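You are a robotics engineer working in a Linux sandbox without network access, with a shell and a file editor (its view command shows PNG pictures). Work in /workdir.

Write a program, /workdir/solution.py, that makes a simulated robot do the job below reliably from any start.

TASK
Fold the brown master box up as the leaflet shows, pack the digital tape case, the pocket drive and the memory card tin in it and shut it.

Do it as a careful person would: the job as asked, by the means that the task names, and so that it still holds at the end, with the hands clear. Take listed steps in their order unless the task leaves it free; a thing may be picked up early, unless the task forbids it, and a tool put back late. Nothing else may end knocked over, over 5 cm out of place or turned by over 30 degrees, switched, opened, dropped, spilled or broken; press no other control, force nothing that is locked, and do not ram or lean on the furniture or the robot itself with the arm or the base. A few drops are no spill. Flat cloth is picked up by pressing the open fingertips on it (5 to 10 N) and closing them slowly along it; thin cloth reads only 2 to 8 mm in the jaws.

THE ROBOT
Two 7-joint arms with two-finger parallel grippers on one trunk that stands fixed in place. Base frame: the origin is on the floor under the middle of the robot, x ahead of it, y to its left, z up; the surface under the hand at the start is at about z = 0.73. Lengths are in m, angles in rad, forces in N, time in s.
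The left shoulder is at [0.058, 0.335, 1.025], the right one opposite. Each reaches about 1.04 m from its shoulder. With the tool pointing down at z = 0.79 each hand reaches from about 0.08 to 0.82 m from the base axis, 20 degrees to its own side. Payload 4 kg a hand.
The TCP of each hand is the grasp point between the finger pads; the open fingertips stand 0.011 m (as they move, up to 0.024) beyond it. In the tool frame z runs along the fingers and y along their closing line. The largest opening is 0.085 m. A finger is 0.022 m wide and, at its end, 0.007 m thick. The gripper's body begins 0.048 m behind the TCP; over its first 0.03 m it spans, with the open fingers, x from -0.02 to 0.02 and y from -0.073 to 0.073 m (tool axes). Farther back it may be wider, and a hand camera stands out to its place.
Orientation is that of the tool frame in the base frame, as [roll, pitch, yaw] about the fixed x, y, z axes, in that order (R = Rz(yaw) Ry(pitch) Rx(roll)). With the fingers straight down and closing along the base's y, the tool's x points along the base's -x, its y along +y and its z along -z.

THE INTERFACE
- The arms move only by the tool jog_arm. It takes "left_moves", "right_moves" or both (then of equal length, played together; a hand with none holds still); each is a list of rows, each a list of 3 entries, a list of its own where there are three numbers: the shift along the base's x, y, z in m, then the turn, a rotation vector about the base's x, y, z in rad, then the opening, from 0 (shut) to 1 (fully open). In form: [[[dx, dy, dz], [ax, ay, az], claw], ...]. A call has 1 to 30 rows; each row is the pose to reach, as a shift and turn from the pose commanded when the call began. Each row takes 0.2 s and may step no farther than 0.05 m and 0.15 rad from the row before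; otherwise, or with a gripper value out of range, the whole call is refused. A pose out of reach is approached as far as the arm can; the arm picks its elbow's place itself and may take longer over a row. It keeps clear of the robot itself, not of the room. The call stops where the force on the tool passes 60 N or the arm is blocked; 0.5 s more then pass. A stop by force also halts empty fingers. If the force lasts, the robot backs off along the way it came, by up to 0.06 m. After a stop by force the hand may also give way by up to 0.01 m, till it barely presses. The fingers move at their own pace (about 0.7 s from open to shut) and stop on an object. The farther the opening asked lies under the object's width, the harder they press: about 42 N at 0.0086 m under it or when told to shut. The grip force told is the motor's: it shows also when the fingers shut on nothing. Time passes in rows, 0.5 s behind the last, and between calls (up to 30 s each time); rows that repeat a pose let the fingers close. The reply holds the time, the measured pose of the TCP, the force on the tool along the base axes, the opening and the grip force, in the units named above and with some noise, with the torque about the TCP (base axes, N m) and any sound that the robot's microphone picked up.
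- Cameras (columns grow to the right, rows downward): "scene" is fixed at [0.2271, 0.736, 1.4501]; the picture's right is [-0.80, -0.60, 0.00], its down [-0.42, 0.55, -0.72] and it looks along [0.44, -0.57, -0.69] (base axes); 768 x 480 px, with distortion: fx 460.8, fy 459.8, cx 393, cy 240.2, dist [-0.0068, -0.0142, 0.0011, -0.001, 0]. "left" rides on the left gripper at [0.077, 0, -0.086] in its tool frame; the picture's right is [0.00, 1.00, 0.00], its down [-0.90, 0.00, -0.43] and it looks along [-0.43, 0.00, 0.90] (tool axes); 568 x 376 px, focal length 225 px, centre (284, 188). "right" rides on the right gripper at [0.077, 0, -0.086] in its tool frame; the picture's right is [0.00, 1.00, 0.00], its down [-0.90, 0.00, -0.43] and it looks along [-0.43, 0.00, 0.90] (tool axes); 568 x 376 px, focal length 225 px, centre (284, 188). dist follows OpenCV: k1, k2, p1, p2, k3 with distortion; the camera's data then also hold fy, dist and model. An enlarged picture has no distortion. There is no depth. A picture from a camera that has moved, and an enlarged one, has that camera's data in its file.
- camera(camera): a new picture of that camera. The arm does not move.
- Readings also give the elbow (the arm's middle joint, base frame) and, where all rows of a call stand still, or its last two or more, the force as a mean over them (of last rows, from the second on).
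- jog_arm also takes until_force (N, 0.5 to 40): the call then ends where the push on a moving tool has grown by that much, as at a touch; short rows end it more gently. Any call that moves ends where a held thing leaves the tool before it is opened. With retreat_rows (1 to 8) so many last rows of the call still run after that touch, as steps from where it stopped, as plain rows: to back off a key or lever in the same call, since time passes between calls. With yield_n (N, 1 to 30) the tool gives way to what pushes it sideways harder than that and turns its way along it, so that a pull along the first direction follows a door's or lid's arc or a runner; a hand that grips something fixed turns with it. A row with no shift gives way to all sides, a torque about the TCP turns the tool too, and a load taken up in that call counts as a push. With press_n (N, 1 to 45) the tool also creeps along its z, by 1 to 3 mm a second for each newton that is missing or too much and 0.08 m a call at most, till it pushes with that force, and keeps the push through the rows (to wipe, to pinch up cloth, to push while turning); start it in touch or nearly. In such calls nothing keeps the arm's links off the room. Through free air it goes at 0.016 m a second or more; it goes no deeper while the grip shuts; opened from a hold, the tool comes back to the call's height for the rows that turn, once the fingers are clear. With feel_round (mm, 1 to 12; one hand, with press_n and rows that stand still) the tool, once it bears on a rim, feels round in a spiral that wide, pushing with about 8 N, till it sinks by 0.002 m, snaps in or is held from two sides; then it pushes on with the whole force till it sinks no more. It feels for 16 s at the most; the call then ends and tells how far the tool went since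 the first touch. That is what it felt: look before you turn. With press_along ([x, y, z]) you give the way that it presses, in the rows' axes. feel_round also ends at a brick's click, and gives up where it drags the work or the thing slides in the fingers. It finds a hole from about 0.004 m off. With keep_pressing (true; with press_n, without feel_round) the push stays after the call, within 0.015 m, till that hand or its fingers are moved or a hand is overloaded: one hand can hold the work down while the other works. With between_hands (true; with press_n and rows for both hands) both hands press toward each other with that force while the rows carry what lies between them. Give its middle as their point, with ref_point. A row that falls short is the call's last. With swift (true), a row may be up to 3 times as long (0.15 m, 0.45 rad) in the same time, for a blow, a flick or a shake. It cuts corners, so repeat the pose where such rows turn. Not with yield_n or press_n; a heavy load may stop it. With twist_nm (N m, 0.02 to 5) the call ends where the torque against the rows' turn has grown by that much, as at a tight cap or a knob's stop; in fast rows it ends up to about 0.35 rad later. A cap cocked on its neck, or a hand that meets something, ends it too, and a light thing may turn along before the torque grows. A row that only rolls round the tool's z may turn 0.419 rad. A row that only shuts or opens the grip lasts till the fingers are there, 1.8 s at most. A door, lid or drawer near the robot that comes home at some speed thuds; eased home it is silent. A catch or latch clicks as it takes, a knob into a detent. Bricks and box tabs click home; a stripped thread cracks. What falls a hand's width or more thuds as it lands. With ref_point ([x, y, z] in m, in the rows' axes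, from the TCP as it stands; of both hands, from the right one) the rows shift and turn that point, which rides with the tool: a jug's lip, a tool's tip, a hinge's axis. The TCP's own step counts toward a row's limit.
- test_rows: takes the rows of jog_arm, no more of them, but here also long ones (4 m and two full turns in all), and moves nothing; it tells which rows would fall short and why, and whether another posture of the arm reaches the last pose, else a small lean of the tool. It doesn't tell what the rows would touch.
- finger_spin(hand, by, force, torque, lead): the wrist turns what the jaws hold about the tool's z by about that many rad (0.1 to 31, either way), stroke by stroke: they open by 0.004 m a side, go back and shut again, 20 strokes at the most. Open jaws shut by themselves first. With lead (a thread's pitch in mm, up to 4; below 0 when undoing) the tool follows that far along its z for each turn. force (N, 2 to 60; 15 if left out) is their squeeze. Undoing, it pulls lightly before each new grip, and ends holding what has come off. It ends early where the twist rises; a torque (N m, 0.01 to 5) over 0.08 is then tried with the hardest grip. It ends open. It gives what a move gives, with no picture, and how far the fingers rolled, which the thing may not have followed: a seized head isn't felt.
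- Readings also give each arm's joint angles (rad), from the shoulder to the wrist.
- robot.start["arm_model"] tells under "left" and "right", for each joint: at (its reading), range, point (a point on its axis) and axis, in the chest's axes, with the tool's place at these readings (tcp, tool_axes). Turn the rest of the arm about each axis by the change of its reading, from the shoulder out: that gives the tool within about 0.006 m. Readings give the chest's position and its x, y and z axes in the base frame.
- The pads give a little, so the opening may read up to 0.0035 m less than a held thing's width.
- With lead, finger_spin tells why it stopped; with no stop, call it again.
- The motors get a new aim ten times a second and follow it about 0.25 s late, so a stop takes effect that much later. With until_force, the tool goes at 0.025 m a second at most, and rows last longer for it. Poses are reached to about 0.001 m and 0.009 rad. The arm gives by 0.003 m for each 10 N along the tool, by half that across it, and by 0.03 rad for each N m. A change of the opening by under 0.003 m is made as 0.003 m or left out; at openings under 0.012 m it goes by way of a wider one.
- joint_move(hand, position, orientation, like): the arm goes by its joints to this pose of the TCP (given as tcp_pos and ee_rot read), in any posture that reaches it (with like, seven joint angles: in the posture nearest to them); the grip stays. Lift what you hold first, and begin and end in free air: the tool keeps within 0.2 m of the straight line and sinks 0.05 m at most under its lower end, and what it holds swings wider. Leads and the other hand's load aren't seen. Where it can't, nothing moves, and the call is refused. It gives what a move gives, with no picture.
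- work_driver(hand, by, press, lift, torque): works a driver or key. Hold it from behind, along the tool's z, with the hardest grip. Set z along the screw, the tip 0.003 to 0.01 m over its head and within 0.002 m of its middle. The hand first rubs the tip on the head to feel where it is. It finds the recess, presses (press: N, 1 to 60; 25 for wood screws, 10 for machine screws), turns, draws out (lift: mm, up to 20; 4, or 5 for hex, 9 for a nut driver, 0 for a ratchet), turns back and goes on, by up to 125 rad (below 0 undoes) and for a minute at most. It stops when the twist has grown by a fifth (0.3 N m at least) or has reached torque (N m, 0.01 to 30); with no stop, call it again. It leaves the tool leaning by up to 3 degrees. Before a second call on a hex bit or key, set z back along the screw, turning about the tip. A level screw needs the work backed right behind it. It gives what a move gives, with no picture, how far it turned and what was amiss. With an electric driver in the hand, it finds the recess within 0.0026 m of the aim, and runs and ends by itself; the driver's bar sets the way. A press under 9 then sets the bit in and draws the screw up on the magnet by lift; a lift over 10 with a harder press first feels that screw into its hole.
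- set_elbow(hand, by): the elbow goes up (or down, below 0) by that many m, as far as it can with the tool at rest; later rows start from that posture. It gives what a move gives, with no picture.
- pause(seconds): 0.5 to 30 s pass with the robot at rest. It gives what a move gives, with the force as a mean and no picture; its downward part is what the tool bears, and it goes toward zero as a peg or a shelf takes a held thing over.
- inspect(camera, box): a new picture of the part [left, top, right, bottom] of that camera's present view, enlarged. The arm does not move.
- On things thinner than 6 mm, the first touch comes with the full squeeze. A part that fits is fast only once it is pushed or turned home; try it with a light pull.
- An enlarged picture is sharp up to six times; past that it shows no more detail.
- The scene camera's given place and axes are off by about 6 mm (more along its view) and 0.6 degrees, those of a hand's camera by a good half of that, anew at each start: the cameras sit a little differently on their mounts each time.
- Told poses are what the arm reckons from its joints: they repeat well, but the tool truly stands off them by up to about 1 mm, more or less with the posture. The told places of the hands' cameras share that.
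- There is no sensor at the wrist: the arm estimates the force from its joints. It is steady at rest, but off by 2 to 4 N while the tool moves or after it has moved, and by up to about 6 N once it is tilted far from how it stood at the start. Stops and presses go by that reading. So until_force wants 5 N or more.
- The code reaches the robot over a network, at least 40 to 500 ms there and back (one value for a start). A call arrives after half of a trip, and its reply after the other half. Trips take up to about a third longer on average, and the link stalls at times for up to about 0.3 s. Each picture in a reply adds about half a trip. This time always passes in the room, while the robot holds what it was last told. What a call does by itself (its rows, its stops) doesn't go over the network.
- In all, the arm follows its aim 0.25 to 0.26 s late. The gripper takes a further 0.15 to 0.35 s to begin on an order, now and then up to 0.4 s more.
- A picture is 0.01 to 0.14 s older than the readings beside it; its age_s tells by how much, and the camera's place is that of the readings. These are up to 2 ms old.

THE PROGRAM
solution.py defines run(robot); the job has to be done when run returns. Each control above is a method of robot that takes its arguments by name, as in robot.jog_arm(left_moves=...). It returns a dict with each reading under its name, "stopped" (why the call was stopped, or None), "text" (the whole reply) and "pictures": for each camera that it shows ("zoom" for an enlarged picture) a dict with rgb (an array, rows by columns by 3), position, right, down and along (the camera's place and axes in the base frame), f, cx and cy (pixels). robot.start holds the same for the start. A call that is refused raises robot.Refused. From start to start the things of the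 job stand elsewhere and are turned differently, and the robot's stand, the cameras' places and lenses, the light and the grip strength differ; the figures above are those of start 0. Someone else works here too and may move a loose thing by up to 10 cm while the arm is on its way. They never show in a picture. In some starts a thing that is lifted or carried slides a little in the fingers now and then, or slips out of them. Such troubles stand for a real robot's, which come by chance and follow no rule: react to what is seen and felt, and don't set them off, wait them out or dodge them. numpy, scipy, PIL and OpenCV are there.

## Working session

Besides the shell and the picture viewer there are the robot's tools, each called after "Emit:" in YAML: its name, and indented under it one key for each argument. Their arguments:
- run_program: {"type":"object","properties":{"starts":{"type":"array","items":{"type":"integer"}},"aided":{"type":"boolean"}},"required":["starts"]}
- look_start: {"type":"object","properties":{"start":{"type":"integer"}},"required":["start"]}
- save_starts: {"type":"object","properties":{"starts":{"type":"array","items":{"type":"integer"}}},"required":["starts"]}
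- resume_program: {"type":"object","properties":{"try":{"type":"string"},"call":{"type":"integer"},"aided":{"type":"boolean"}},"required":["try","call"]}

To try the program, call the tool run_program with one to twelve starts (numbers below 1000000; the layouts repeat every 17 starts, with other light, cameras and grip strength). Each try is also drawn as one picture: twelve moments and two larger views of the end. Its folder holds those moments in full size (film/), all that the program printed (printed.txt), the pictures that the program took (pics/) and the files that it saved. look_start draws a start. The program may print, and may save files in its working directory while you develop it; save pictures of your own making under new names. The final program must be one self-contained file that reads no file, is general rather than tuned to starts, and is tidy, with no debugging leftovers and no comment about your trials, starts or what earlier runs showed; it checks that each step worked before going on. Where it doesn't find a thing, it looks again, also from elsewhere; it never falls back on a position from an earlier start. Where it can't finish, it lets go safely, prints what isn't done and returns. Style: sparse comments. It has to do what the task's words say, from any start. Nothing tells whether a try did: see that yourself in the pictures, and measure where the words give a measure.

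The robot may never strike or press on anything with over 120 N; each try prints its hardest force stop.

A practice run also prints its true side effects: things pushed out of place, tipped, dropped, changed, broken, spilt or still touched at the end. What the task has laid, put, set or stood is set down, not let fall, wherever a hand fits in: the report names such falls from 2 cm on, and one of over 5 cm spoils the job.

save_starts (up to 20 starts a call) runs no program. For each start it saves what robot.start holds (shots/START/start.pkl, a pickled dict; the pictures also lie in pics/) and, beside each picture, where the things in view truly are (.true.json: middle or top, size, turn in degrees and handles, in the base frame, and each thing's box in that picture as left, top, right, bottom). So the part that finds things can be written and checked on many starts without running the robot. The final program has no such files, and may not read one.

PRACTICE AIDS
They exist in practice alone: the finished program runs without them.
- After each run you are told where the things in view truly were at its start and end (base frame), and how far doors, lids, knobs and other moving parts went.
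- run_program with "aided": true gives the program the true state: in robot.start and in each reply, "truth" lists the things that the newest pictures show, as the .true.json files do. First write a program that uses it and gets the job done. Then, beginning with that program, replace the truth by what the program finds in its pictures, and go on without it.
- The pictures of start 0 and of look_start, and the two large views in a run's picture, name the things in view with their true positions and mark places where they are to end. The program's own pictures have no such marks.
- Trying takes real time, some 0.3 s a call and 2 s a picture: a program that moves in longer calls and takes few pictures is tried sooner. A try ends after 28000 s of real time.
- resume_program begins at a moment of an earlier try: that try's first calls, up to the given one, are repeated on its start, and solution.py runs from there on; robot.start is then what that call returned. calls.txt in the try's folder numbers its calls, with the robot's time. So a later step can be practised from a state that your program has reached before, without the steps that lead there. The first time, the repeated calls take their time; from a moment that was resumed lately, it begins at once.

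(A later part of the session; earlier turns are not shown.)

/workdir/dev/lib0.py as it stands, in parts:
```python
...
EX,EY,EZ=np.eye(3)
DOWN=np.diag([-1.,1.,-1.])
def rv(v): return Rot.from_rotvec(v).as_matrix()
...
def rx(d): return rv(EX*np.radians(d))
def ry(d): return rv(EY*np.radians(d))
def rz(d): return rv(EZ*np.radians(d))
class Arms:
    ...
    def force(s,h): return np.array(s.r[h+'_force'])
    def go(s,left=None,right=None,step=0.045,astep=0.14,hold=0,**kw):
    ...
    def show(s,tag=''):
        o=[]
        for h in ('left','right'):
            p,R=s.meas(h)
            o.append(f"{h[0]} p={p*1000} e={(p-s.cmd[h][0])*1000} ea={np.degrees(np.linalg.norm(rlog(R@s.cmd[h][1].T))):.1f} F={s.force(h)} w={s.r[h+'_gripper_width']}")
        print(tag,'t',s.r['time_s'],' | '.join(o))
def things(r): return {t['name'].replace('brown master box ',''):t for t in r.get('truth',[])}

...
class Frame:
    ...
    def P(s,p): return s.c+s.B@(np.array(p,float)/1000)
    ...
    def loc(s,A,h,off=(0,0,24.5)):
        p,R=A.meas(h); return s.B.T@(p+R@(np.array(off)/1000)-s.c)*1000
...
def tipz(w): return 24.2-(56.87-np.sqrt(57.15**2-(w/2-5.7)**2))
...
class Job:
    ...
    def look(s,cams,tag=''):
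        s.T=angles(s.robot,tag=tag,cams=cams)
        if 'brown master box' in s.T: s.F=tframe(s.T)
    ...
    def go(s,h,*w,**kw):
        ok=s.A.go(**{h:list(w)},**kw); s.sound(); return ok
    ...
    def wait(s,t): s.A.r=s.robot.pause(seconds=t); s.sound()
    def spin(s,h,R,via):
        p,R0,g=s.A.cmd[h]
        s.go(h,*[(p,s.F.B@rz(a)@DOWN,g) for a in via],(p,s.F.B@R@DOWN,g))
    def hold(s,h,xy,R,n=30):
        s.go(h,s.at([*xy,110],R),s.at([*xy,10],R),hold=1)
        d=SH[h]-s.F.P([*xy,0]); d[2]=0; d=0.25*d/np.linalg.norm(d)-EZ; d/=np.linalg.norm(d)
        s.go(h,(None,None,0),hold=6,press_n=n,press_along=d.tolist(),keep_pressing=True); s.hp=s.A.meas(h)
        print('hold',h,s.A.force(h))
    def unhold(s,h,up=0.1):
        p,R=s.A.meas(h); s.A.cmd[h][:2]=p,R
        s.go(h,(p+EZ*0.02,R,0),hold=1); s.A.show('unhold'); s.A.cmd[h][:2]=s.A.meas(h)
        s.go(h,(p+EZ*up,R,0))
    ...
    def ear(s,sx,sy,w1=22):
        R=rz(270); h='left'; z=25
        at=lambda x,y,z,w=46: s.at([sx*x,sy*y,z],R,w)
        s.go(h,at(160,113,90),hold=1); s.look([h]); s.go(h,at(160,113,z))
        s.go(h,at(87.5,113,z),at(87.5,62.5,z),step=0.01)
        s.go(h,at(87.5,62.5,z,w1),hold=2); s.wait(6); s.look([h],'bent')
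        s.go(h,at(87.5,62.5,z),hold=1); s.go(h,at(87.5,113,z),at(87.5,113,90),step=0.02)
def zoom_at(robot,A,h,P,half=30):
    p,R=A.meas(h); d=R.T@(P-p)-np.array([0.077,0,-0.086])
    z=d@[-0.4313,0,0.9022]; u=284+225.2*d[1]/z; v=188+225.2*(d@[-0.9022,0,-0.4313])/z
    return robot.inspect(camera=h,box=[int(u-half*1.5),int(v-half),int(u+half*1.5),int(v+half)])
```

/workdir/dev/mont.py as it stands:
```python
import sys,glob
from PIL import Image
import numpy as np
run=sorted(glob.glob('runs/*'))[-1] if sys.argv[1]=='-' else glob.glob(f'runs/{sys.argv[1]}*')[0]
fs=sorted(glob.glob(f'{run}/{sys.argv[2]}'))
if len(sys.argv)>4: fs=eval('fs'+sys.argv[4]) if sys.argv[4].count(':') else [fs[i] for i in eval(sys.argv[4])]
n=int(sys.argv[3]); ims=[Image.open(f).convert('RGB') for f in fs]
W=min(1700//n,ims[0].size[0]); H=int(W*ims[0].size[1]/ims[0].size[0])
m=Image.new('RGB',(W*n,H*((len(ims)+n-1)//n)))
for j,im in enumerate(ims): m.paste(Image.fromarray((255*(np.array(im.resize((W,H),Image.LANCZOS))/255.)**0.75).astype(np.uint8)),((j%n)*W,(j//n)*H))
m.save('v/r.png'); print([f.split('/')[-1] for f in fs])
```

```bash
cd /workdir && ls runs/020_start1/pics/*.png | head -20 && python3 dev/mont.py 020 'pics/*left.png' 3 '[1:7]' && sed -n 12,36p runs/020_start1/calls.txt | cut -c1-200
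```

```text
runs/020_start1/pics/000_left.png
runs/020_start1/pics/000_right.png
runs/020_start1/pics/000_scene.png
runs/020_start1/pics/001_scene.png
runs/020_start1/pics/002_left.png
runs/020_start1/pics/003_right.png
runs/020_start1/pics/014_left.png
runs/020_start1/pics/015_right.png
runs/020_start1/pics/021_left.png
runs/020_start1/pics/030_left.png
runs/020_start1/pics/034_left.png
runs/020_start1/pics/042_left.png
runs/020_start1/pics/047_left.png
runs/020_start1/pics/054_left.png
runs/020_start1/pics/059_left.png
runs/020_start1/pics/066_left.png
runs/020_start1/pics/076_left.png
runs/020_start1/pics/083_left.png
runs/020_start1/pics/087_left.png
runs/020_start1/pics/094_left.png
['002_left.png', '014_left.png', '021_left.png', '030_left.png', '034_left.png', '042_left.png']
12 21.7 s camera
13 23.5 s jog_arm
14 25.6 s jog_arm
15 26.8 s pause
16 29.5 s jog_arm
17 29.7 s camera
18 31.2 s jog_arm
19 32.5 s jog_arm
20 34.4 s jog_arm
21 40.1 s jog_arm
22 46.9 s pause
23 47.1 s camera
24 49.1 s jog_arm
25 51.9 s jog_arm
26 52.1 s camera
27 53.6 s jog_arm
28 55.0 s jog_arm
29 56.9 s jog_arm
30 62.6 s jog_arm
31 69.3 s pause
32 69.5 s camera
33 71.6 s jog_arm
34 72.8 s pause
35 74.5 s jog_arm
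36 74.7 s camera
```

View /workdir/v/r.png

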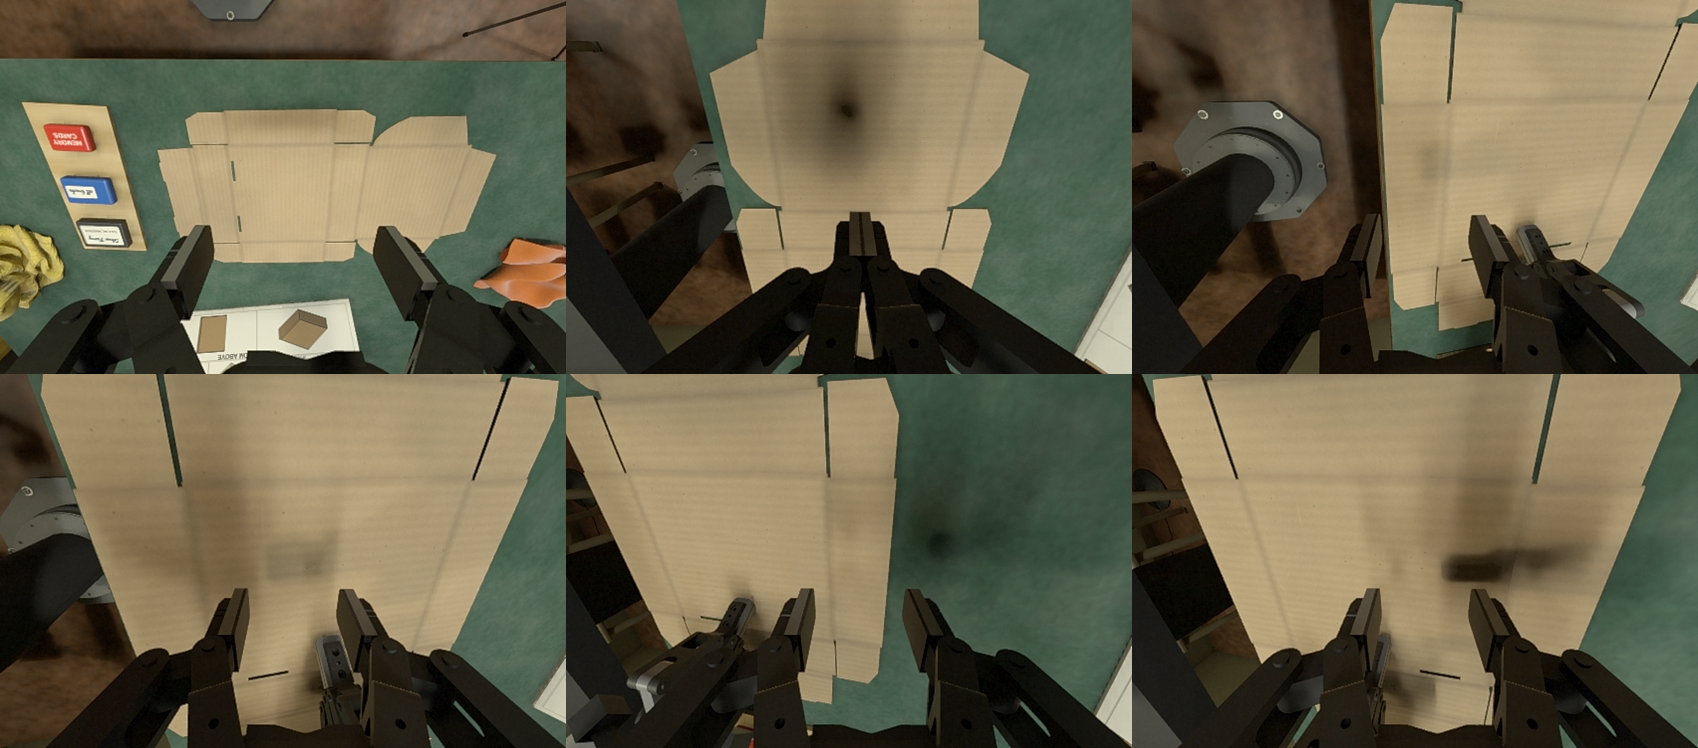

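```bash
cd /workdir
cat >> dev/lib1.py <<'E'
def _fold(s,h,o,e,L,top,yaw,w=64,tilt=14,k=9,hold=6,over=False,d=10,a1=40,rest=18):
    o=np.array([*o,0.]); e=np.array([*e,0.]); A=s.A; t=np.radians(tilt)
    R=rv(np.cross(EZ,e)*t)@rz(yaw); fin=np.sign((R@DOWN@EY)@e); O=(0,fin*w/2,tipz(w))
    at=lambda r,z: s.at(o+e*r+EZ*z,R,w,fin)
    cs=lambda a:(np.cos(np.radians(a)),np.sin(np.radians(a)))
    s.go(h,at(L+10,70),hold=1); s.look([h],'fold')
    def arc(a,k=0):
        c,n=cs(a)
        if a<90-tilt: return at((L-k)*c+1.5*n-d*np.sin(t),1.5+(L-k)*n-1.5*c-d*np.cos(t))
        return at((L-d)*c+1.5*n,1.5+(L-d)*n-1.5*c)
    if over:
        s.go(h,at(L+8,20),at(L+8,-d),step=0.02); a0=0
    else:
        s.go(h,at(L+10,8),hold=1)
        s.go(h,at(L+10,-6),until_force=5); z0=s.F.loc(A,h,O)[2]
        s.go(h,at(L+3,z0),at(L-k,z0),step=0.005,hold=1); f=A.force(h)
        s.go(h,*[at((L-k)*cs(a)[0],z0+(L-k*.5)*cs(a)[1]) for a in range(4,a1+1,4)],hold=8); print('hook z0 %.1f'%z0,f,'up',A.force(h)); s.look([h],'hooked')
        s.go(h,at((L+8)*cs(a1)[0],(L+8)*cs(a1)[1]-6),at(L+8,L*cs(rest)[1]-d),step=0.01); s.look([h],'rest'); a0=rest
    s.go(h,arc(a0,-2),*[arc(a,np.interp(a,[0,30,65],[7,4,0])) for a in list(range(a0,top,6))+[top]],step=0.006,hold=1)
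    print('end',A.force(h)); s.wait(hold); s.look([h],'bent')
    s.go(h,*[arc(a) for a in range(top-10,90,-10)],at(22,L-6),at(22,L+25))
Job.fold=_fold
E
cat > dev/e9.py <<'E'
def run(robot):
    J=Job(robot); A=J.A; s=J
    J.go('left',J.at([-100,200,200],np.eye(3),0))
    J.spin('left',rz(270),[90,180])
    J.drag((0.50,0.19),0)
    J.hold('right',(0,-45),rx(28)); J.wait(0.5)
    J.fold('left',(-96.5,25),(-1,0),52.5,134,270,over=True)
    J.fold('left',(96.5,25),(1,0),52.5,134,270)
    J.wait(0.5)
    J.ear(1,1); J.ear(-1,1)
    J.unhold('right'); J.hold('right',(0,-175),rx(35),15)
    J.ear(-1,-1); J.ear(1,-1)
    J.unhold('right')
    J.go('left',J.at([0,100,180],rz(270),85))
    J.look(['left','scene'],'end'); J.wait(0.5)
E
cat dev/lib0.py dev/lib1.py dev/e9.py > solution.py
```

```text
(no output)
```

Emit:
run_program:
  starts: [1]
  aided: true

```text
start 1: the program ran to its end; ended at 170 s after 82 calls; force stops 0; side effects: none; picture: runs/021_start1/film.png
truly, at the start (base frame, m): brown master box middle [0.62, 0.192, 0.731], turned 1.0 degrees; digital tape case middle [0.686, -0.133, 0.747], turned -92.0 degrees; brown master box inside top [0.62, 0.193, 0.733], turned 1.0 degrees; pocket drive middle [0.598, -0.129, 0.747], turned -92.0 degrees; memory card tin middle [0.51, -0.125, 0.747], turned -92.0 degrees; brown master box left side middle [0.497, 0.189, 0.731], turned to 0.0 degrees (shut 90.0, open 0.0); brown master box left back ear middle [0.495, 0.302, 0.731], turned to 0.0 degrees (shut 90.0, open 0.0); brown master box left front ear middle [0.499, 0.077, 0.731], turned to -0.0 degrees (shut 90.0, open 0.0); brown master box back wall middle [0.618, 0.305, 0.731], turned to -0.0 degrees (shut 90.0, open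 0.0); brown master box front wall middle [0.622, 0.078, 0.731], turned to -0.0 degrees (shut 90.0, open 0.0); masters board middle [0.598, -0.129, 0.734], turned -92.0 degrees; brown master box wall top middle [0.623, 0.049, 0.731], turned to -0.0 degrees (shut 90.0, open 0.0); brown master box left lid wing middle [0.504, 0.414, 0.731], turned to 0.0 degrees (shut 90.0, open 0.0); brown master box inner wall middle [0.623, 0.019, 0.731], turned to -0.0 degrees (shut 90.0, open 0.0); brown master box right side middle [0.743, 0.194, 0.731], turned to 0.0 degrees (shut 90.0, open 0.0); brown master box lid middle [0.616, 0.413, 0.731], turned to 0.0 degrees (shut 90.0, open 0.0)
truly, at the end (base frame, m): brown master box middle [0.518, 0.184, 0.732], turned 2.0 degrees; digital tape case middle [0.686, -0.133, 0.747], turned -92.0 degrees; brown master box inside top [0.518, 0.186, 0.733], turned 2.0 degrees; pocket drive middle [0.598, -0.129, 0.747], turned -92.0 degrees; memory card tin middle [0.51, -0.125, 0.747], turned -92.0 degrees; brown master box inner wall middle [0.524, 0.012, 0.732], turned to 0.0 degrees (shut 90.0, open 0.0); brown master box wall top middle [0.523, 0.041, 0.732], turned to 0.1 degrees (shut 90.0, open 0.0); brown master box front wall middle [0.522, 0.071, 0.732], turned to 0.0 degrees (shut 90.0, open 0.0); brown master box right front ear middle [0.622, 0.075, 0.758], turned to 1.5 degrees (shut 90.0, open 0.0); brown master box left front ear middle [0.421, 0.068, 0.758], turned to 2.7 degrees (shut 90.0, open 0.0); masters board middle [0.598, -0.129, 0.734], turned -92.0 degrees; brown master box right back ear middle [0.613, 0.3, 0.758], turned to 4.9 degrees (shut 90.0, open 0.0); brown master box back wall middle [0.514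, 0.297, 0.732], turned to -0.6 degrees (shut 90.0, open 0.0); brown master box left back ear middle [0.413, 0.293, 0.758], turned to 2.1 degrees (shut 90.0, open 0.0); brown master box right side middle [0.62, 0.188, 0.758], turned to 78.7 degrees (shut 90.0, open 0.0); brown master box left side middle [0.416, 0.181, 0.758], turned to 78.5 degrees (shut 90.0, open 0.0)
truly, parts that move: brown master box left side turns from 90 (shut) to 0 (open) degrees: 0 at the start, 0 to 134.8 on the way, 78.5 at the end; brown master box left back ear turns from 90 (shut) to 0 (open) degrees: 0 at the start, -0.6 to 2.3 on the way, 2.1 at the end; brown master box left front ear turns from 90 (shut) to 0 (open) degrees: -0 at the start, -1.4 to 2.7 on the way, 2.7 at the end; brown master box back wall turns from 90 (shut) to 0 (open) degrees: -0 at the start, -0.9 to -0 on the way, -0.6 at the end; brown master box front wall turns from 90 (shut) to 0 (open) degrees: -0 at the start, -0.7 to 1 on the way, 0 at the end; brown master box wall top turns from 90 (shut) to 0 (open) degrees: -0 at the start, -0.1 to 0.6 on the way, 0.1 at the end; brown master box left lid wing turns from 90 (shut) to 0 (open) degrees: 0 at the start, 0 to 0.1 on the way, 0.1 at the end; brown master box inner wall turns from 90 (shut) to 0 (open) degrees: -0 at the start, -0 to 0.3 on the way, 0 at the end
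start [0.62, 0.192, 0.731] 1.0 0 
press t 16.0 l p=[617.2 391.2 756.5] e=[ 0.1 -0.4  4.3] ea=0.2 F=[-1.2 -0.1  8.6] w=0.0 | r p=[622.  122.1 755.7] e=[0.6 0.7 5.8] ea=0.1 F=[-4.  -3.4  7. ] w=0.0
dragged t 20.5 l p=[503.8 390.5 756.7] e=[3.8 0.5 4.5] ea=0.6 F=[ 4.6 -0.5  7.6] w=0.0 | r p=[504.2 119.7 755.7] e=[ 4.2 -0.1  5.8] ea=0.7 F=[ 2.4 -2.3  6. ] w=0.0
after drag [0.518, 0.193, 0.732] 0.0 0 
hold right [-3.5 -5.  32. ]
fold [0.518, 0.193, 0.731] 0.0 0 
end [-2.8 -0.9  4.5]
bent [0.52, 0.193, 0.731] 0.0 0 LS=129
fold [0.52, 0.193, 0.731] 0.0 0 LS=76
hook z0 0.6 [13.2  0.   0.9] up [ 1.6 -0.2  1.6]
hooked [0.519, 0.194, 0.731] 0.0 0 LS=76 RS=12
rest [0.519, 0.194, 0.731] 0.0 0 LS=76 RS=12
end [2.9 0.6 3.6]
bent [0.519, 0.194, 0.731] 0.0 0 LS=76 RS=128
 [0.519, 0.194, 0.731] 0.0 0 LS=76 RS=75
bent [0.516, 0.193, 0.731] 1.0 0 FW=1 LS=76 RFE=-1 RS=125
 [0.516, 0.193, 0.731] 1.0 0 LS=76 RBE=5 RFE=-1 RS=78
bent [0.521, 0.181, 0.731] 4.0 0 LBE=2 LFE=-1 LS=120 RFE=-1 RS=78
hold right [-0.4 -1.9 17.4]
 [0.517, 0.184, 0.732] 3.0 0 LBE=2 LFE=-1 LS=78 RBE=5 RFE=-1 RS=78
bent [0.528, 0.185, 0.732] 0.0 0 LBE=1 LS=124 RBE=5 RFE=-1 RS=78
 [0.532, 0.185, 0.732] -1.0 0 LFE=3 LS=79 RBE=5 RFE=-1 RS=78
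bent [0.521, 0.186, 0.732] 1.0 0 LBE=2 LFE=3 LS=78 RBE=2 RS=123
end [0.518, 0.184, 0.732] 2.0 0 LBE=2 LFE=3 LS=78 RBE=5 RFE=2 RS=79
```

```bash
cd /workdir
grep -n "pause" runs/021_start1/calls.txt | head -5
cat >> dev/lib1.py <<'E'
def _ear(s,sx,sy,top=143,w=4.5,lean=6,r=38):
    h='left'; A=s.A; sg=sx*sy; y0=90 if sg>0 else 270
    Lm=ry(sx*lean); o=np.array([sx*96.5,sy*83.5,1.5])
    def at(a,w,z=35): return s.at(o+Lm@(rz(sg*a)@[0,sy*r,0]+EZ*z),Lm@rz(y0+sg*a),w)
    cur=s.yaw; p=A.cmd[h][0]; tgt=at(0,30,90); n=int(abs(y0-cur)/30)+1
    s.go(h,*[(p+(tgt[0]-p)*i/n,s.F.B@rz(cur+(y0-cur)*i/n)@DOWN,30/85) for i in range(1,n+1)],tgt,hold=1); s.look([h],'ear')
    s.go(h,at(0,30),hold=0); s.go(h,at(0,w),hold=3)
    s.go(h,*[at(a,w) for a in np.linspace(0,top,21)[1:]],hold=1); A.show('rolled'); s.wait(6); s.look([h],'bent')
    s.go(h,*[at(a,w) for a in np.linspace(top,88,9)[1:]],at(88,14),at(88,14),at(88,14),at(88,14,90)); s.yaw=y0+sg*88
Job.ear=_ear
E
cat > dev/e10.py <<'E'
def run(robot):
    J=Job(robot); A=J.A; s=J; J.yaw=270
    J.unhold('right'); J.look(['left']); J.hold('right',(50,-178),rx(35),12)
    J.ear(1,-1); J.ear(1,1); J.ear(-1,1); J.ear(-1,-1)
    J.unhold('right')
    J.go('left',J.at([0,100,180],rz(180),85))
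    J.look(['left','scene'],'end'); J.wait(0.5)
E
cat dev/lib0.py dev/lib1.py dev/e10.py > solution.py
```

```text
15:15 28.1 s pause
20:20 45.8 s pause
33:33 75.0 s pause
36:36 78.4 s pause
42:42 93.7 s pause
```

Emit:
resume_program:
  try: "021_start1"
  call: 36
  aided: true

```text
start 1: the program ran to its end; ended at 188 s after 46 calls; force stops 0; side effects: none; picture: runs/022_start1/film.png
truly, at the start (base frame, m): brown master box middle [0.62, 0.192, 0.731], turned 1.0 degrees; digital tape case middle [0.686, -0.133, 0.747], turned -92.0 degrees; brown master box inside top [0.62, 0.193, 0.733], turned 1.0 degrees; pocket drive middle [0.598, -0.129, 0.747], turned -92.0 degrees; memory card tin middle [0.51, -0.125, 0.747], turned -92.0 degrees; brown master box left side middle [0.497, 0.189, 0.731], turned to 0.0 degrees (shut 90.0, open 0.0); brown master box left back ear middle [0.495, 0.302, 0.731], turned to 0.0 degrees (shut 90.0, open 0.0); brown master box left front ear middle [0.499, 0.077, 0.731], turned to -0.0 degrees (shut 90.0, open 0.0); brown master box back wall middle [0.618, 0.305, 0.731], turned to -0.0 degrees (shut 90.0, open 0.0); brown master box front wall middle [0.622, 0.078, 0.731], turned to -0.0 degrees (shut 90.0, open 0.0); masters board middle [0.598, -0.129, 0.734], turned -92.0 degrees; brown master box wall top middle [0.623, 0.049, 0.731], turned to -0.0 degrees (shut 90.0, open 0.0); brown master box left lid wing middle [0.504, 0.414, 0.731], turned to 0.0 degrees (shut 90.0, open 0.0); brown master box inner wall middle [0.623, 0.019, 0.731], turned to -0.0 degrees (shut 90.0, open 0.0); brown master box right side middle [0.743, 0.194, 0.731], turned to 0.0 degrees (shut 90.0,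 open 0.0); brown master box lid middle [0.616, 0.413, 0.731], turned to 0.0 degrees (shut 90.0, open 0.0)
truly, at the end (base frame, m): brown master box middle [0.514, 0.189, 0.732], turned 0.0 degrees; digital tape case middle [0.686, -0.133, 0.747], turned -92.0 degrees; brown master box inside top [0.514, 0.191, 0.733], turned 0.0 degrees; pocket drive middle [0.598, -0.129, 0.747], turned -92.0 degrees; memory card tin middle [0.51, -0.125, 0.747], turned -92.0 degrees; brown master box inner wall middle [0.513, 0.017, 0.732], turned to 0.1 degrees (shut 90.0, open 0.0); brown master box right front ear middle [0.589, 0.103, 0.765], turned to 84.4 degrees (shut 90.0, open 0.0); brown master box wall top middle [0.514, 0.046, 0.732], turned to -0.1 degrees (shut 90.0, open 0.0); brown master box front wall middle [0.514, 0.076, 0.732], turned to 0.0 degrees (shut 90.0, open 0.0); brown master box right back ear middle [0.59, 0.276, 0.765], turned to 82.0 degrees (shut 90.0, open 0.0); brown master box left back ear middle [0.44, 0.276, 0.764], turned to 84.0 degrees (shut 90.0, open 0.0); masters board middle [0.598, -0.129, 0.734], turned -92.0 degrees; brown master box left front ear middle [0.439, 0.103, 0.764], turned to 83.5 degrees (shut 90.0, open 0.0); brown master box back wall middle [0.515, 0.303, 0.732], turned to -0.1 degrees (shut 90.0, open 0.0); brown master box right side middle [0.618, 0.189, 0.757], turned to 74.4 degrees (shut 90.0, open 0.0); brown master box left side middle [0.411, 0.19, 0.757], turned to 76.1 degrees (shut 90.0, open 0.0)
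truly, parts that move: brown master box left side turns from 90 (shut) to 0 (open) degrees: 0 at the start, 0 to 129.4 on the way, 76.1 at the end; brown master box left back ear turns from 90 (shut) to 0 (open) degrees: 0 at the start, 0 to 142.9 on the way, 84 at the end; brown master box left front ear turns from 90 (shut) to 0 (open) degrees: -0 at the start, -0.1 to 142.2 on the way, 83.5 at the end; brown master box back wall turns from 90 (shut) to 0 (open) degrees: -0 at the start, -0.3 to -0 on the way, -0.1 at the end; brown master box front wall turns from 90 (shut) to 0 (open) degrees: -0 at the start, -0.5 to 0.2 on the way, 0 at the end; brown master box wall top turns from 90 (shut) to 0 (open) degrees: -0 at the start, -0.1 to 0.2 on the way, -0.1 at the end; brown master box left lid wing turns from 90 (shut) to 0 (open) degrees: 0 at the start, 0 to 0 on the way, 0 at the end; brown master box inner wall turns from 90 (shut) to 0 (open) degrees: -0 at the start, -0 to 0.4 on the way, 0.1 at the end
start [0.519, 0.194, 0.731] 0.0 0 LS=76 RS=75
 [0.516, 0.19, 0.732] 0.0 0 LS=76 RS=75
hold right [ 1.  -0.2 12.3]
ear [0.516, 0.19, 0.732] 0.0 0 LS=76 RS=75
rolled t 98.1 l p=[595.6 137.  793.9] e=[0. 1. 1.] ea=0.4 F=[-1.8  1.3  3.8] w=0.0029 | r p=[563.8  -2.8 753.7] e=[-0.3 -0.4 -4.1] ea=0.6 F=[ 0.7 -1.5 12.8] w=0.0
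bent [0.516, 0.19, 0.732] 0.0 0 LS=76 RFE=143 RS=84
ear [0.516, 0.19, 0.732] 0.0 0 RFE=84 RS=75
rolled t 121.3 l p=[596.5 241.4 792.4] e=[-0.3 -1.3 -0.5] ea=0.5 F=[-0.1 -1.7  0.9] w=0.0052 | r p=[563.7  -2.8 753.7] e=[-0.4 -0.4 -4.1] ea=0.7 F=[ 1.  -0.3 12.4] w=0.0
bent [0.516, 0.19, 0.732] 0.0 0 LS=76 RBE=140 RFE=84 RS=78
ear [0.516, 0.19, 0.732] 0.0 0 LS=76 RFE=84
rolled t 143.8 l p=[435.4 243.  793.1] e=[-0.6 -0.8  0.2] ea=0.3 F=[ 1.7 -1.3  1. ] w=0.0032 | r p=[563.6  -2.9 753.7] e=[-0.5 -0.5 -4.1] ea=0.7 F=[ 0.7 -0.2 12.5] w=0.0
bent [0.516, 0.19, 0.732] 0.0 0 LBE=143 LS=83 RBE=82 RFE=84
ear [0.516, 0.19, 0.732] 0.0 0 LBE=84 LS=76 RBE=82 RFE=84 RS=74
rolled t 171.0 l p=[435.2 138.1 793.1] e=[-0.5  0.2  0.2] ea=0.3 F=[0.9 2.4 0.8] w=0.0032 | r p=[563.5  -2.9 753.7] e=[-0.6 -0.5 -4.1] ea=0.6 F=[ 1.  -0.4 12.8] w=0.0
bent [0.516, 0.19, 0.732] 0.0 0 LBE=84 LFE=142 LS=83 RBE=82 RFE=84 RS=74
end [0.514, 0.189, 0.732] 0.0 0 LBE=84 LFE=84 LS=76 RBE=82 RFE=84 RS=74
```

```bash
cd /workdir
tail -2 runs/022_start1/calls.txt
cat >> dev/lib1.py <<'E'
def _hook(s,h,o,e,L,yaw,w=64,tilt=12,k=9,a1=40,da=5,rest=15):
    o=np.array([*o,0.]); e=np.array([*e,0.]); A=s.A; t=np.radians(tilt)
    R=rv(np.cross(EZ,e)*t)@rz(yaw); fin=np.sign((R@DOWN@EY)@e); O=(0,fin*w/2,tipz(w))
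    at=lambda r,z: s.at(o+e*r+EZ*z,R,w,fin)
    cs=lambda a:(np.cos(np.radians(a)),np.sin(np.radians(a)))
    s.go(h,at(L+10,70),hold=1); s.look([h],'hook')
    s.go(h,at(L+8,8),hold=1)
    s.go(h,at(L+8,-6),until_force=5); z0=s.F.loc(A,h,O)[2]
    s.go(h,at(L+3,z0),at(L-k,z0),step=0.005,hold=1); f=A.force(h)
    s.go(h,*[at((L-k)*cs(a)[0],z0+(L-k)*cs(a)[1]) for a in np.arange(da,a1+.1,da)],hold=4); print('hook z0 %.1f'%z0,f,'up',A.force(h)); s.look([h],'hooked')
    s.go(h,*[at((L-k/2)*cs(a)[0],z0+(L-k/2)*cs(a)[1]) for a in np.linspace(a1,rest,4)],at(L+10,L*cs(rest)[1]),step=0.02); s.look([h],'rest')
Job.hook=_hook
def _roll(s):
    h='right'; A=s.A
    def at(y,z,t,w): return s.at([0,y,z],rx(t),w,1)
    def lift(a):
        t=np.interp(a,[17,90],[35,15]); u=np.array([-np.sin(np.radians(t)),np.cos(np.radians(t))]); n=np.array([u[1],-u[0]])
        T=np.array([-86.5-112*np.cos(np.radians(a)),1.5+112*np.sin(np.radians(a))])-16*u-12*n
        return at(*T,t,0)
    s.go(h,at(-215,50,20,0),at(-215,30,35,0),hold=3); s.go(h,at(-210,8,35,0),at(-194,8,35,0),step=0.01)
    s.go(h,*[lift(a) for a in range(17,91,6)],hold=1); A.show('up'); s.look([h,'left'],'up')
    s.go(h,at(-73,87,15,25),at(-53,79,14,52),at(-46,68,13,52),at(-44,58,12,52),step=0.005,hold=1); A.show('90'); s.look([h,'left'],'90')
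    s.go(h,at(-45,48,10,45),at(-49,39,8,39.5),at(-55,31,6,33),at(-61.2,26,4,27),step=0.004,hold=1); A.show('150'); s.look([h,'left'],'150')
    s.go(h,at(-72.4,21.3,0,16),step=0.003,hold=2); A.show('170'); s.look([h,'left'],'170')
    s.go(h,at(-80,21,0,7),step=0.003,hold=5); A.show('180'); s.look([h,'left'],'180'); print(A.r['text'][-300:])
    s.wait(3)
    s.go(h,at(-68,21,0,30),step=0.004,hold=3); s.go(h,at(-68,100,0,30)); s.look([h,'left'],'free')
Job.roll=_roll
E
cat > dev/e11.py <<'E'
def run(robot):
    J=Job(robot); A=J.A; s=J
    J.hold('left',(0,55),rx(-30)@rz(180),25)
    J.hook('right',(0,-86.5),(0,-1),112,0,a1=40,da=4)
    J.roll()
    J.unhold('left')
    J.look(['left','right','scene'],'end'); J.wait(0.5)
E
cat dev/lib0.py dev/lib1.py dev/e11.py > solution.py
```

```text
81 186.6 s camera
82 187.9 s pause
```

Emit:
resume_program:
  try: "022_start1"
  call: 82
  aided: true

```text
start 1: the program ran to its end; ended at 239 s after 42 calls; force stops 0; side effects: none; picture: runs/023_start1/film.png
truly, at the start (base frame, m): brown master box middle [0.62, 0.192, 0.731], turned 1.0 degrees; digital tape case middle [0.686, -0.133, 0.747], turned -92.0 degrees; brown master box inside top [0.62, 0.193, 0.733], turned 1.0 degrees; pocket drive middle [0.598, -0.129, 0.747], turned -92.0 degrees; memory card tin middle [0.51, -0.125, 0.747], turned -92.0 degrees; brown master box left side middle [0.497, 0.189, 0.731], turned to 0.0 degrees (shut 90.0, open 0.0); brown master box left back ear middle [0.495, 0.302, 0.731], turned to 0.0 degrees (shut 90.0, open 0.0); brown master box left front ear middle [0.499, 0.077, 0.731], turned to -0.0 degrees (shut 90.0, open 0.0); brown master box back wall middle [0.618, 0.305, 0.731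], turned to -0.0 degrees (shut 90.0, open 0.0); brown master box front wall middle [0.622, 0.078, 0.731], turned to -0.0 degrees (shut 90.0, open 0.0); masters board middle [0.598, -0.129, 0.734], turned -92.0 degrees; brown master box wall top middle [0.623, 0.049, 0.731], turned to -0.0 degrees (shut 90.0, open 0.0); brown master box left lid wing middle [0.504, 0.414, 0.731], turned to 0.0 degrees (shut 90.0, open 0.0); brown master box inner wall middle [0.623, 0.019, 0.731], turned to -0.0 degrees (shut 90.0, open 0.0); brown master box right side middle [0.743, 0.194, 0.731], turned to 0.0 degrees (shut 90.0, open 0.0); brown master box lid middle [0.616, 0.413, 0.731], turned to 0.0 degrees (shut 90.0, open 0.0)
truly, at the end (base frame, m): brown master box middle [0.513, 0.19, 0.732], turned 0.0 degrees; digital tape case middle [0.686, -0.133, 0.747], turned -92.0 degrees; brown master box inside top [0.513, 0.192, 0.733], turned 0.0 degrees; pocket drive middle [0.598, -0.129, 0.747], turned -92.0 degrees; memory card tin middle [0.51, -0.125, 0.747], turned -92.0 degrees; brown master box right front ear middle [0.588, 0.104, 0.765], turned to 84.3 degrees (shut 90.0, open 0.0); brown master box left front ear middle [0.438, 0.104, 0.764], turned to 83.4 degrees (shut 90.0, open 0.0); brown master box right back ear middle [0.589, 0.277, 0.765], turned to 82.0 degrees (shut 90.0, open 0.0); brown master box left back ear middle [0.439, 0.277, 0.764], turned to 83.9 degrees (shut 90.0, open 0.0); brown master box front wall middle [0.513, 0.077, 0.732], turned to 0.6 degrees (shut 90.0, open 0.0); brown master box back wall middle [0.513, 0.303, 0.732], turned to -0.0 degrees (shut 90.0, open 0.0); brown master box wall top middle [0.512, 0.047, 0.732],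 turned to 0.0 degrees (shut 90.0, open 0.0); brown master box inner wall middle [0.512, 0.018, 0.732], turned to 0.2 degrees (shut 90.0, open 0.0); brown master box right side middle [0.617, 0.19, 0.757], turned to 74.4 degrees (shut 90.0, open 0.0); brown master box left side middle [0.41, 0.19, 0.757], turned to 76.0 degrees (shut 90.0, open 0.0); brown master box lid middle [0.514, 0.411, 0.731], turned to 0.0 degrees (shut 90.0, open 0.0)
truly, parts that move: brown master box left side turns from 90 (shut) to 0 (open) degrees: 0 at the start, 0 to 83.3 on the way, 76 at the end; brown master box left back ear turns from 90 (shut) to 0 (open) degrees: 0 at the start, 0 to 142.9 on the way, 83.9 at the end; brown master box left front ear turns from 90 (shut) to 0 (open) degrees: -0 at the start, -0.1 to 142.2 on the way, 83.4 at the end; brown master box back wall turns from 90 (shut) to 0 (open) degrees: -0 at the start, -0.3 to -0 on the way, -0 at the end; brown master box front wall turns from 90 (shut) to 0 (open) degrees: -0 at the start, -0.5 to 0.6 on the way, 0.6 at the end; brown master box wall top turns from 90 (shut) to 0 (open) degrees: -0 at the start, -0.1 to 0.2 on the way, 0 at the end; brown master box left lid wing turns from 90 (shut) to 0 (open) degrees: 0 at the start, 0 to 0 on the way, 0 at the end; brown master box inner wall turns from 90 (shut) to 0 (open) degrees: -0 at the start, -0 to 0.4 on the way, 0.2 at the end
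start [0.514, 0.189, 0.732] 0.0 0 LBE=84 LFE=84 LS=76 RBE=82 RFE=84 RS=74
hold left [ 1.4 -1.  25.4]
hook [0.514, 0.189, 0.731] 0.0 0 LBE=84 LFE=84 LS=76 RBE=82 RFE=84 RS=74
hook z0 0.8 [-1.6 -9.9  2.2] up [ 0.4 -0.5 -0.5]
hooked [0.515, 0.19, 0.731] 0.0 0 LBE=84 LFE=83 LS=76 RBE=82 RFE=84 RS=74
rest [0.515, 0.19, 0.731] 0.0 0 LBE=84 LFE=83 LS=76 RBE=82 RFE=84 RS=74
up t 213.1 l p=[514.1 257.  754. ] e=[-0.7  0.5 -5. ] ea=0.5 F=[ 1.4 -0.2 25.5] w=0.0 | r p=[514.8  87.6 848.1] e=[ 0.5 -0.  -0.1] ea=0.2 F=[ 0.2 -0.6  0.7] w=0.0
up [0.515, 0.19, 0.731] 0.0 0 LBE=84 LFE=83 LS=76 RBE=82 RFE=84 RS=74
90 t 217.3 l p=[514.1 257.  754. ] e=[-0.7  0.5 -5. ] ea=0.5 F=[ 1.3 -0.1 25.5] w=0.0 | r p=[514.5 115.6 802.6] e=[ 0.1 -0.5 -0.3] ea=0.2 F=[1.  0.  0.3] w=0.0524
90 [0.515, 0.19, 0.731] 0.0 0 LBE=84 LFE=83 LS=76 RBE=82 RFE=84 RS=74
150 t 220.5 l p=[514.1 257.  754. ] e=[-0.7  0.5 -5. ] ea=0.5 F=[ 1.2 -0.1 25.5] w=0.0 | r p=[514.8 113.7 778.8] e=[ 0.4  0.2 -0.1] ea=0.2 F=[ 0.   1.1 -0.8] w=0.0272
150 [0.515, 0.19, 0.731] 0.0 0 LBE=84 LFE=83 LS=76 RBE=82 RFE=84 RS=74
170 t 222.6 l p=[514.1 257.  754. ] e=[-0.7  0.5 -5. ] ea=0.5 F=[ 1.2 -0.1 25.6] w=0.0 | r p=[514.7 109.5 775.9] e=[0.3 0.1 0.2] ea=0.2 F=[-0.1  0.7 -0.2] w=0.016
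170 [0.515, 0.19, 0.731] 0.0 0 LBE=84 LFE=83 LS=76 RBE=82 RFE=84 RS=74
180 t 225.4 l p=[514.1 257.  754. ] e=[-0.7  0.5 -5. ] ea=0.5 F=[ 1.3 -0.1 25.5] w=0.0 | r p=[514.7 106.2 775.8] e=[ 0.3 -0.1  0.4] ea=0.2 F=[0.8 0.7 0.1] w=0.006
180 [0.515, 0.19, 0.731] 0.0 0 LBE=84 LFE=83 LS=76 RBE=82 RFE=84 RS=74
e: 0.1
right_joint angles: [0.501, 1.121, -0.648, 1.058, 0.637, 1.147, 2.021]
right_elbow: [0.394, -0.155, 1.2111]
right joints allow a turn about the tool's z of: [5.934, -1.222]
chest position: [-0.0005, -0.0002, 1.0248]
chest axes: [[1.0, 0.0, 0.0004], [0.0, 1.0, 0.0002], [-0.0004, -0.0002, 1.0]]
free [0.515, 0.19, 0.731] 0.0 0 LBE=84 LFE=83 LS=76 RBE=82 RFE=84 RS=74
end [0.513, 0.19, 0.732] 0.0 0 LBE=84 LFE=83 LS=76 RBE=82 RFE=84 RS=74
```

```bash
cd /workdir && cat > dev/e12.py <<'E'
def run(robot):
    J=Job(robot); A=J.A; s=J
    J.hold('left',(0,55),rx(-30)@rz(180),25)
    h='right'; L=112; w=64; k=9; tilt=12
    o=np.array([0,-86.5,0.]); e=np.array([0,-1,0.]); t=np.radians(tilt)
    R=rv(np.cross(EZ,e)*t); fin=np.sign((R@DOWN@EY)@e); O=(0,fin*w/2,tipz(w))
    at=lambda r,z: s.at(o+e*r+EZ*z,R,w,fin)
    cs=lambda a:(np.cos(np.radians(a)),np.sin(np.radians(a)))
    s.go(h,at(L+10,70),hold=1); s.look([h],'hook')
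    s.go(h,at(L+8,8),hold=1)
    s.go(h,at(L+8,-6),until_force=5); z0=s.F.loc(A,h,O)[2]
    s.go(h,at(L+3,z0),at(L-k,z0),step=0.005,hold=1)
    for a in [0,2,4,6,8,10,12,14,16,18,20,23,26,30,35,40]:
        s.go(h,at((L-k)*cs(a)[0],z0+(L-k)*cs(a)[1]),hold=1)
        p=s.F.loc(A,h,O); f=A.force(h); r=-86.5-p[1]; T=things(zoom_at(robot,A,h,s.F.P(p),14)); T=things(robot.camera(camera=h))
        print(a,'tip r %.1f ang %.1f'%(np.hypot(r,p[2]-1.5),np.degrees(np.arctan2(p[2]-1.5,r))),'Fr %.1f Ft %.1f'%(-f[1]*cs(a)[0]+f[2]*cs(a)[1],f[1]*cs(a)[1]+f[2]*cs(a)[0]),A.r[h+'_gripper_width'],[T.get(n,{}).get('now') for n in ('front wall','wall top','inner wall')])
        if a>4 and T['front wall']['now']<3: break
E
cat dev/lib0.py dev/lib1.py dev/e12.py > solution.py
```

```text
(no output)
```

Emit:
resume_program:
  try: "022_start1"
  call: 82
  aided: true

```text
start 1: the program ran to its end; ended at 207 s after 22 calls; force stops 0; side effects: masterbox is still touched; masterbox inner is still touched; picture: runs/024_start1/film.png
truly, at the start (base frame, m): brown master box middle [0.62, 0.192, 0.731], turned 1.0 degrees; digital tape case middle [0.686, -0.133, 0.747], turned -92.0 degrees; brown master box inside top [0.62, 0.193, 0.733], turned 1.0 degrees; pocket drive middle [0.598, -0.129, 0.747], turned -92.0 degrees; memory card tin middle [0.51, -0.125, 0.747], turned -92.0 degrees; brown master box left side middle [0.497, 0.189, 0.731], turned to 0.0 degrees (shut 90.0, open 0.0); brown master box left back ear middle [0.495, 0.302, 0.731], turned to 0.0 degrees (shut 90.0, open 0.0); brown master box left front ear middle [0.499, 0.077, 0.731], turned to -0.0 degrees (shut 90.0, open 0.0); brown master box back wall middle [0.618, 0.305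, 0.731], turned to -0.0 degrees (shut 90.0, open 0.0); brown master box front wall middle [0.622, 0.078, 0.731], turned to -0.0 degrees (shut 90.0, open 0.0); masters board middle [0.598, -0.129, 0.734], turned -92.0 degrees; brown master box wall top middle [0.623, 0.049, 0.731], turned to -0.0 degrees (shut 90.0, open 0.0); brown master box left lid wing middle [0.504, 0.414, 0.731], turned to 0.0 degrees (shut 90.0, open 0.0); brown master box inner wall middle [0.623, 0.019, 0.731], turned to -0.0 degrees (shut 90.0, open 0.0); brown master box right side middle [0.743, 0.194, 0.731], turned to 0.0 degrees (shut 90.0, open 0.0); brown master box lid middle [0.616, 0.413, 0.731], turned to 0.0 degrees (shut 90.0, open 0.0)
truly, at the end (base frame, m): brown master box middle [0.515, 0.19, 0.731], turned 0.0 degrees; digital tape case middle [0.686, -0.133, 0.747], turned -92.0 degrees; brown master box inside top [0.515, 0.192, 0.733], turned 0.0 degrees; pocket drive middle [0.598, -0.129, 0.747], turned -92.0 degrees; memory card tin middle [0.51, -0.125, 0.747], turned -92.0 degrees; brown master box inner wall middle [0.514, 0.018, 0.738], turned to 2.5 degrees (shut 90.0, open 0.0); brown master box wall top middle [0.514, 0.047, 0.734], turned to 2.7 degrees (shut 90.0, open 0.0); brown master box back wall middle [0.515, 0.304, 0.731], turned to 0.0 degrees (shut 90.0, open 0.0); brown master box front wall middle [0.514, 0.077, 0.733], turned to 2.5 degrees (shut 90.0, open 0.0); brown master box left back ear middle [0.44, 0.277, 0.764], turned to 84.0 degrees (shut 90.0, open 0.0); brown master box right back ear middle [0.59, 0.277, 0.765], turned to 82.0 degrees (shut 90.0, open 0.0); brown master box left front ear middle [0.44, 0.104, 0.764], turned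 to 83.5 degrees (shut 90.0, open 0.0); brown master box right front ear middle [0.59, 0.104, 0.765], turned to 84.3 degrees (shut 90.0, open 0.0); brown master box left side middle [0.412, 0.191, 0.757], turned to 76.1 degrees (shut 90.0, open 0.0); brown master box right side middle [0.618, 0.19, 0.757], turned to 74.4 degrees (shut 90.0, open 0.0); brown master box lid middle [0.515, 0.412, 0.732], turned to -0.0 degrees (shut 90.0, open 0.0)
truly, parts that move: brown master box left side turns from 90 (shut) to 0 (open) degrees: 0 at the start, 0 to 76.1 on the way, 76.1 at the end; brown master box left back ear turns from 90 (shut) to 0 (open) degrees: 0 at the start, 0 to 84 on the way, 84 at the end; brown master box left front ear turns from 90 (shut) to 0 (open) degrees: -0 at the start, -0 to 83.5 on the way, 83.5 at the end; brown master box back wall turns from 90 (shut) to 0 (open) degrees: -0 at the start, -0.1 to -0 on the way, 0 at the end; brown master box front wall turns from 90 (shut) to 0 (open) degrees: -0 at the start, -0 to 2.5 on the way, 2.5 at the end; brown master box wall top turns from 90 (shut) to 0 (open) degrees: -0 at the start, -0.1 to 2.7 on the way, 2.7 at the end; brown master box left lid wing turns from 90 (shut) to 0 (open) degrees: 0 at the start, 0 to 0 on the way, 0 at the end; brown master box inner wall turns from 90 (shut) to 0 (open) degrees: -0 at the start, -0 to 2.5 on the way, 2.5 at the end
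start [0.514, 0.189, 0.732] 0.0 0 LBE=84 LFE=84 LS=76 RBE=82 RFE=84 RS=74
hold left [ 1.3  0.1 27.3]
hook [0.514, 0.189, 0.731] 0.0 0 LBE=84 LFE=84 LS=76 RBE=82 RFE=84 RS=74
0 tip r 109.0 ang -0.5 Fr 9.3 Ft 2.6 0.0653 [0.0, -0.1, 0.1]
2 tip r 108.9 ang 0.8 Fr 8.6 Ft -0.6 0.0653 [0.8, 0.5, 0.4]
4 tip r 108.5 ang 2.8 Fr 8.7 Ft -0.9 0.0653 [1.6, 1.5, 1.4]
6 tip r 108.3 ang 4.7 Fr 8.6 Ft -1.0 0.0653 [2.5, 2.7, 2.5]
```

```bash
cd /workdir
cat > dev/e12.py <<'E'
def run(robot):
    J=Job(robot); A=J.A; s=J
    h='left'; L=52.5; w=64; k=10; tilt=10
    o=np.array([96.5,25,0.]); e=np.array([1,0,0.]); t=np.radians(tilt)
    R=rv(np.cross(EZ,e)*t)@rz(270); fin=np.sign((R@DOWN@EY)@e); O=(0,fin*w/2,tipz(w))
    at=lambda r,z: s.at(o+e*r+EZ*z,R,w,fin)
    cs=lambda a:(np.cos(np.radians(a)),np.sin(np.radians(a)))
    s.go(h,at(L+10,70),hold=1); s.look([h],'hook')
    s.go(h,at(L+8,8),hold=1)
    s.go(h,at(L+8,-6),until_force=5); z0=s.F.loc(A,h,O)[2]; print(z0)
    s.go(h,at(L+3,z0),at(L-k,z0),step=0.005,hold=1)
    for a in range(0,62,4):
        s.go(h,at((L-k)*cs(a)[0],z0+(L-k)*cs(a)[1]))
        p=s.F.loc(A,h,O); f=A.force(h); r=p[0]-96.5; T=things(robot.camera(camera=h))
        print(a,'tip r %.1f ang %.1f'%(np.hypot(r,p[2]-1.5),np.degrees(np.arctan2(p[2]-1.5,r))),'Fr %.1f Ft %.1f'%(f[0]*cs(a)[0]+f[2]*cs(a)[1],-f[0]*cs(a)[1]+f[2]*cs(a)[0]),A.r[h+'_gripper_width'],T['right side']['now'],T['brown master box']['centre'])
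        if a>4 and np.linalg.norm(f)<3: break
E
cat dev/lib0.py dev/lib1.py dev/e12.py > solution.py
```

```text
(no output)
```

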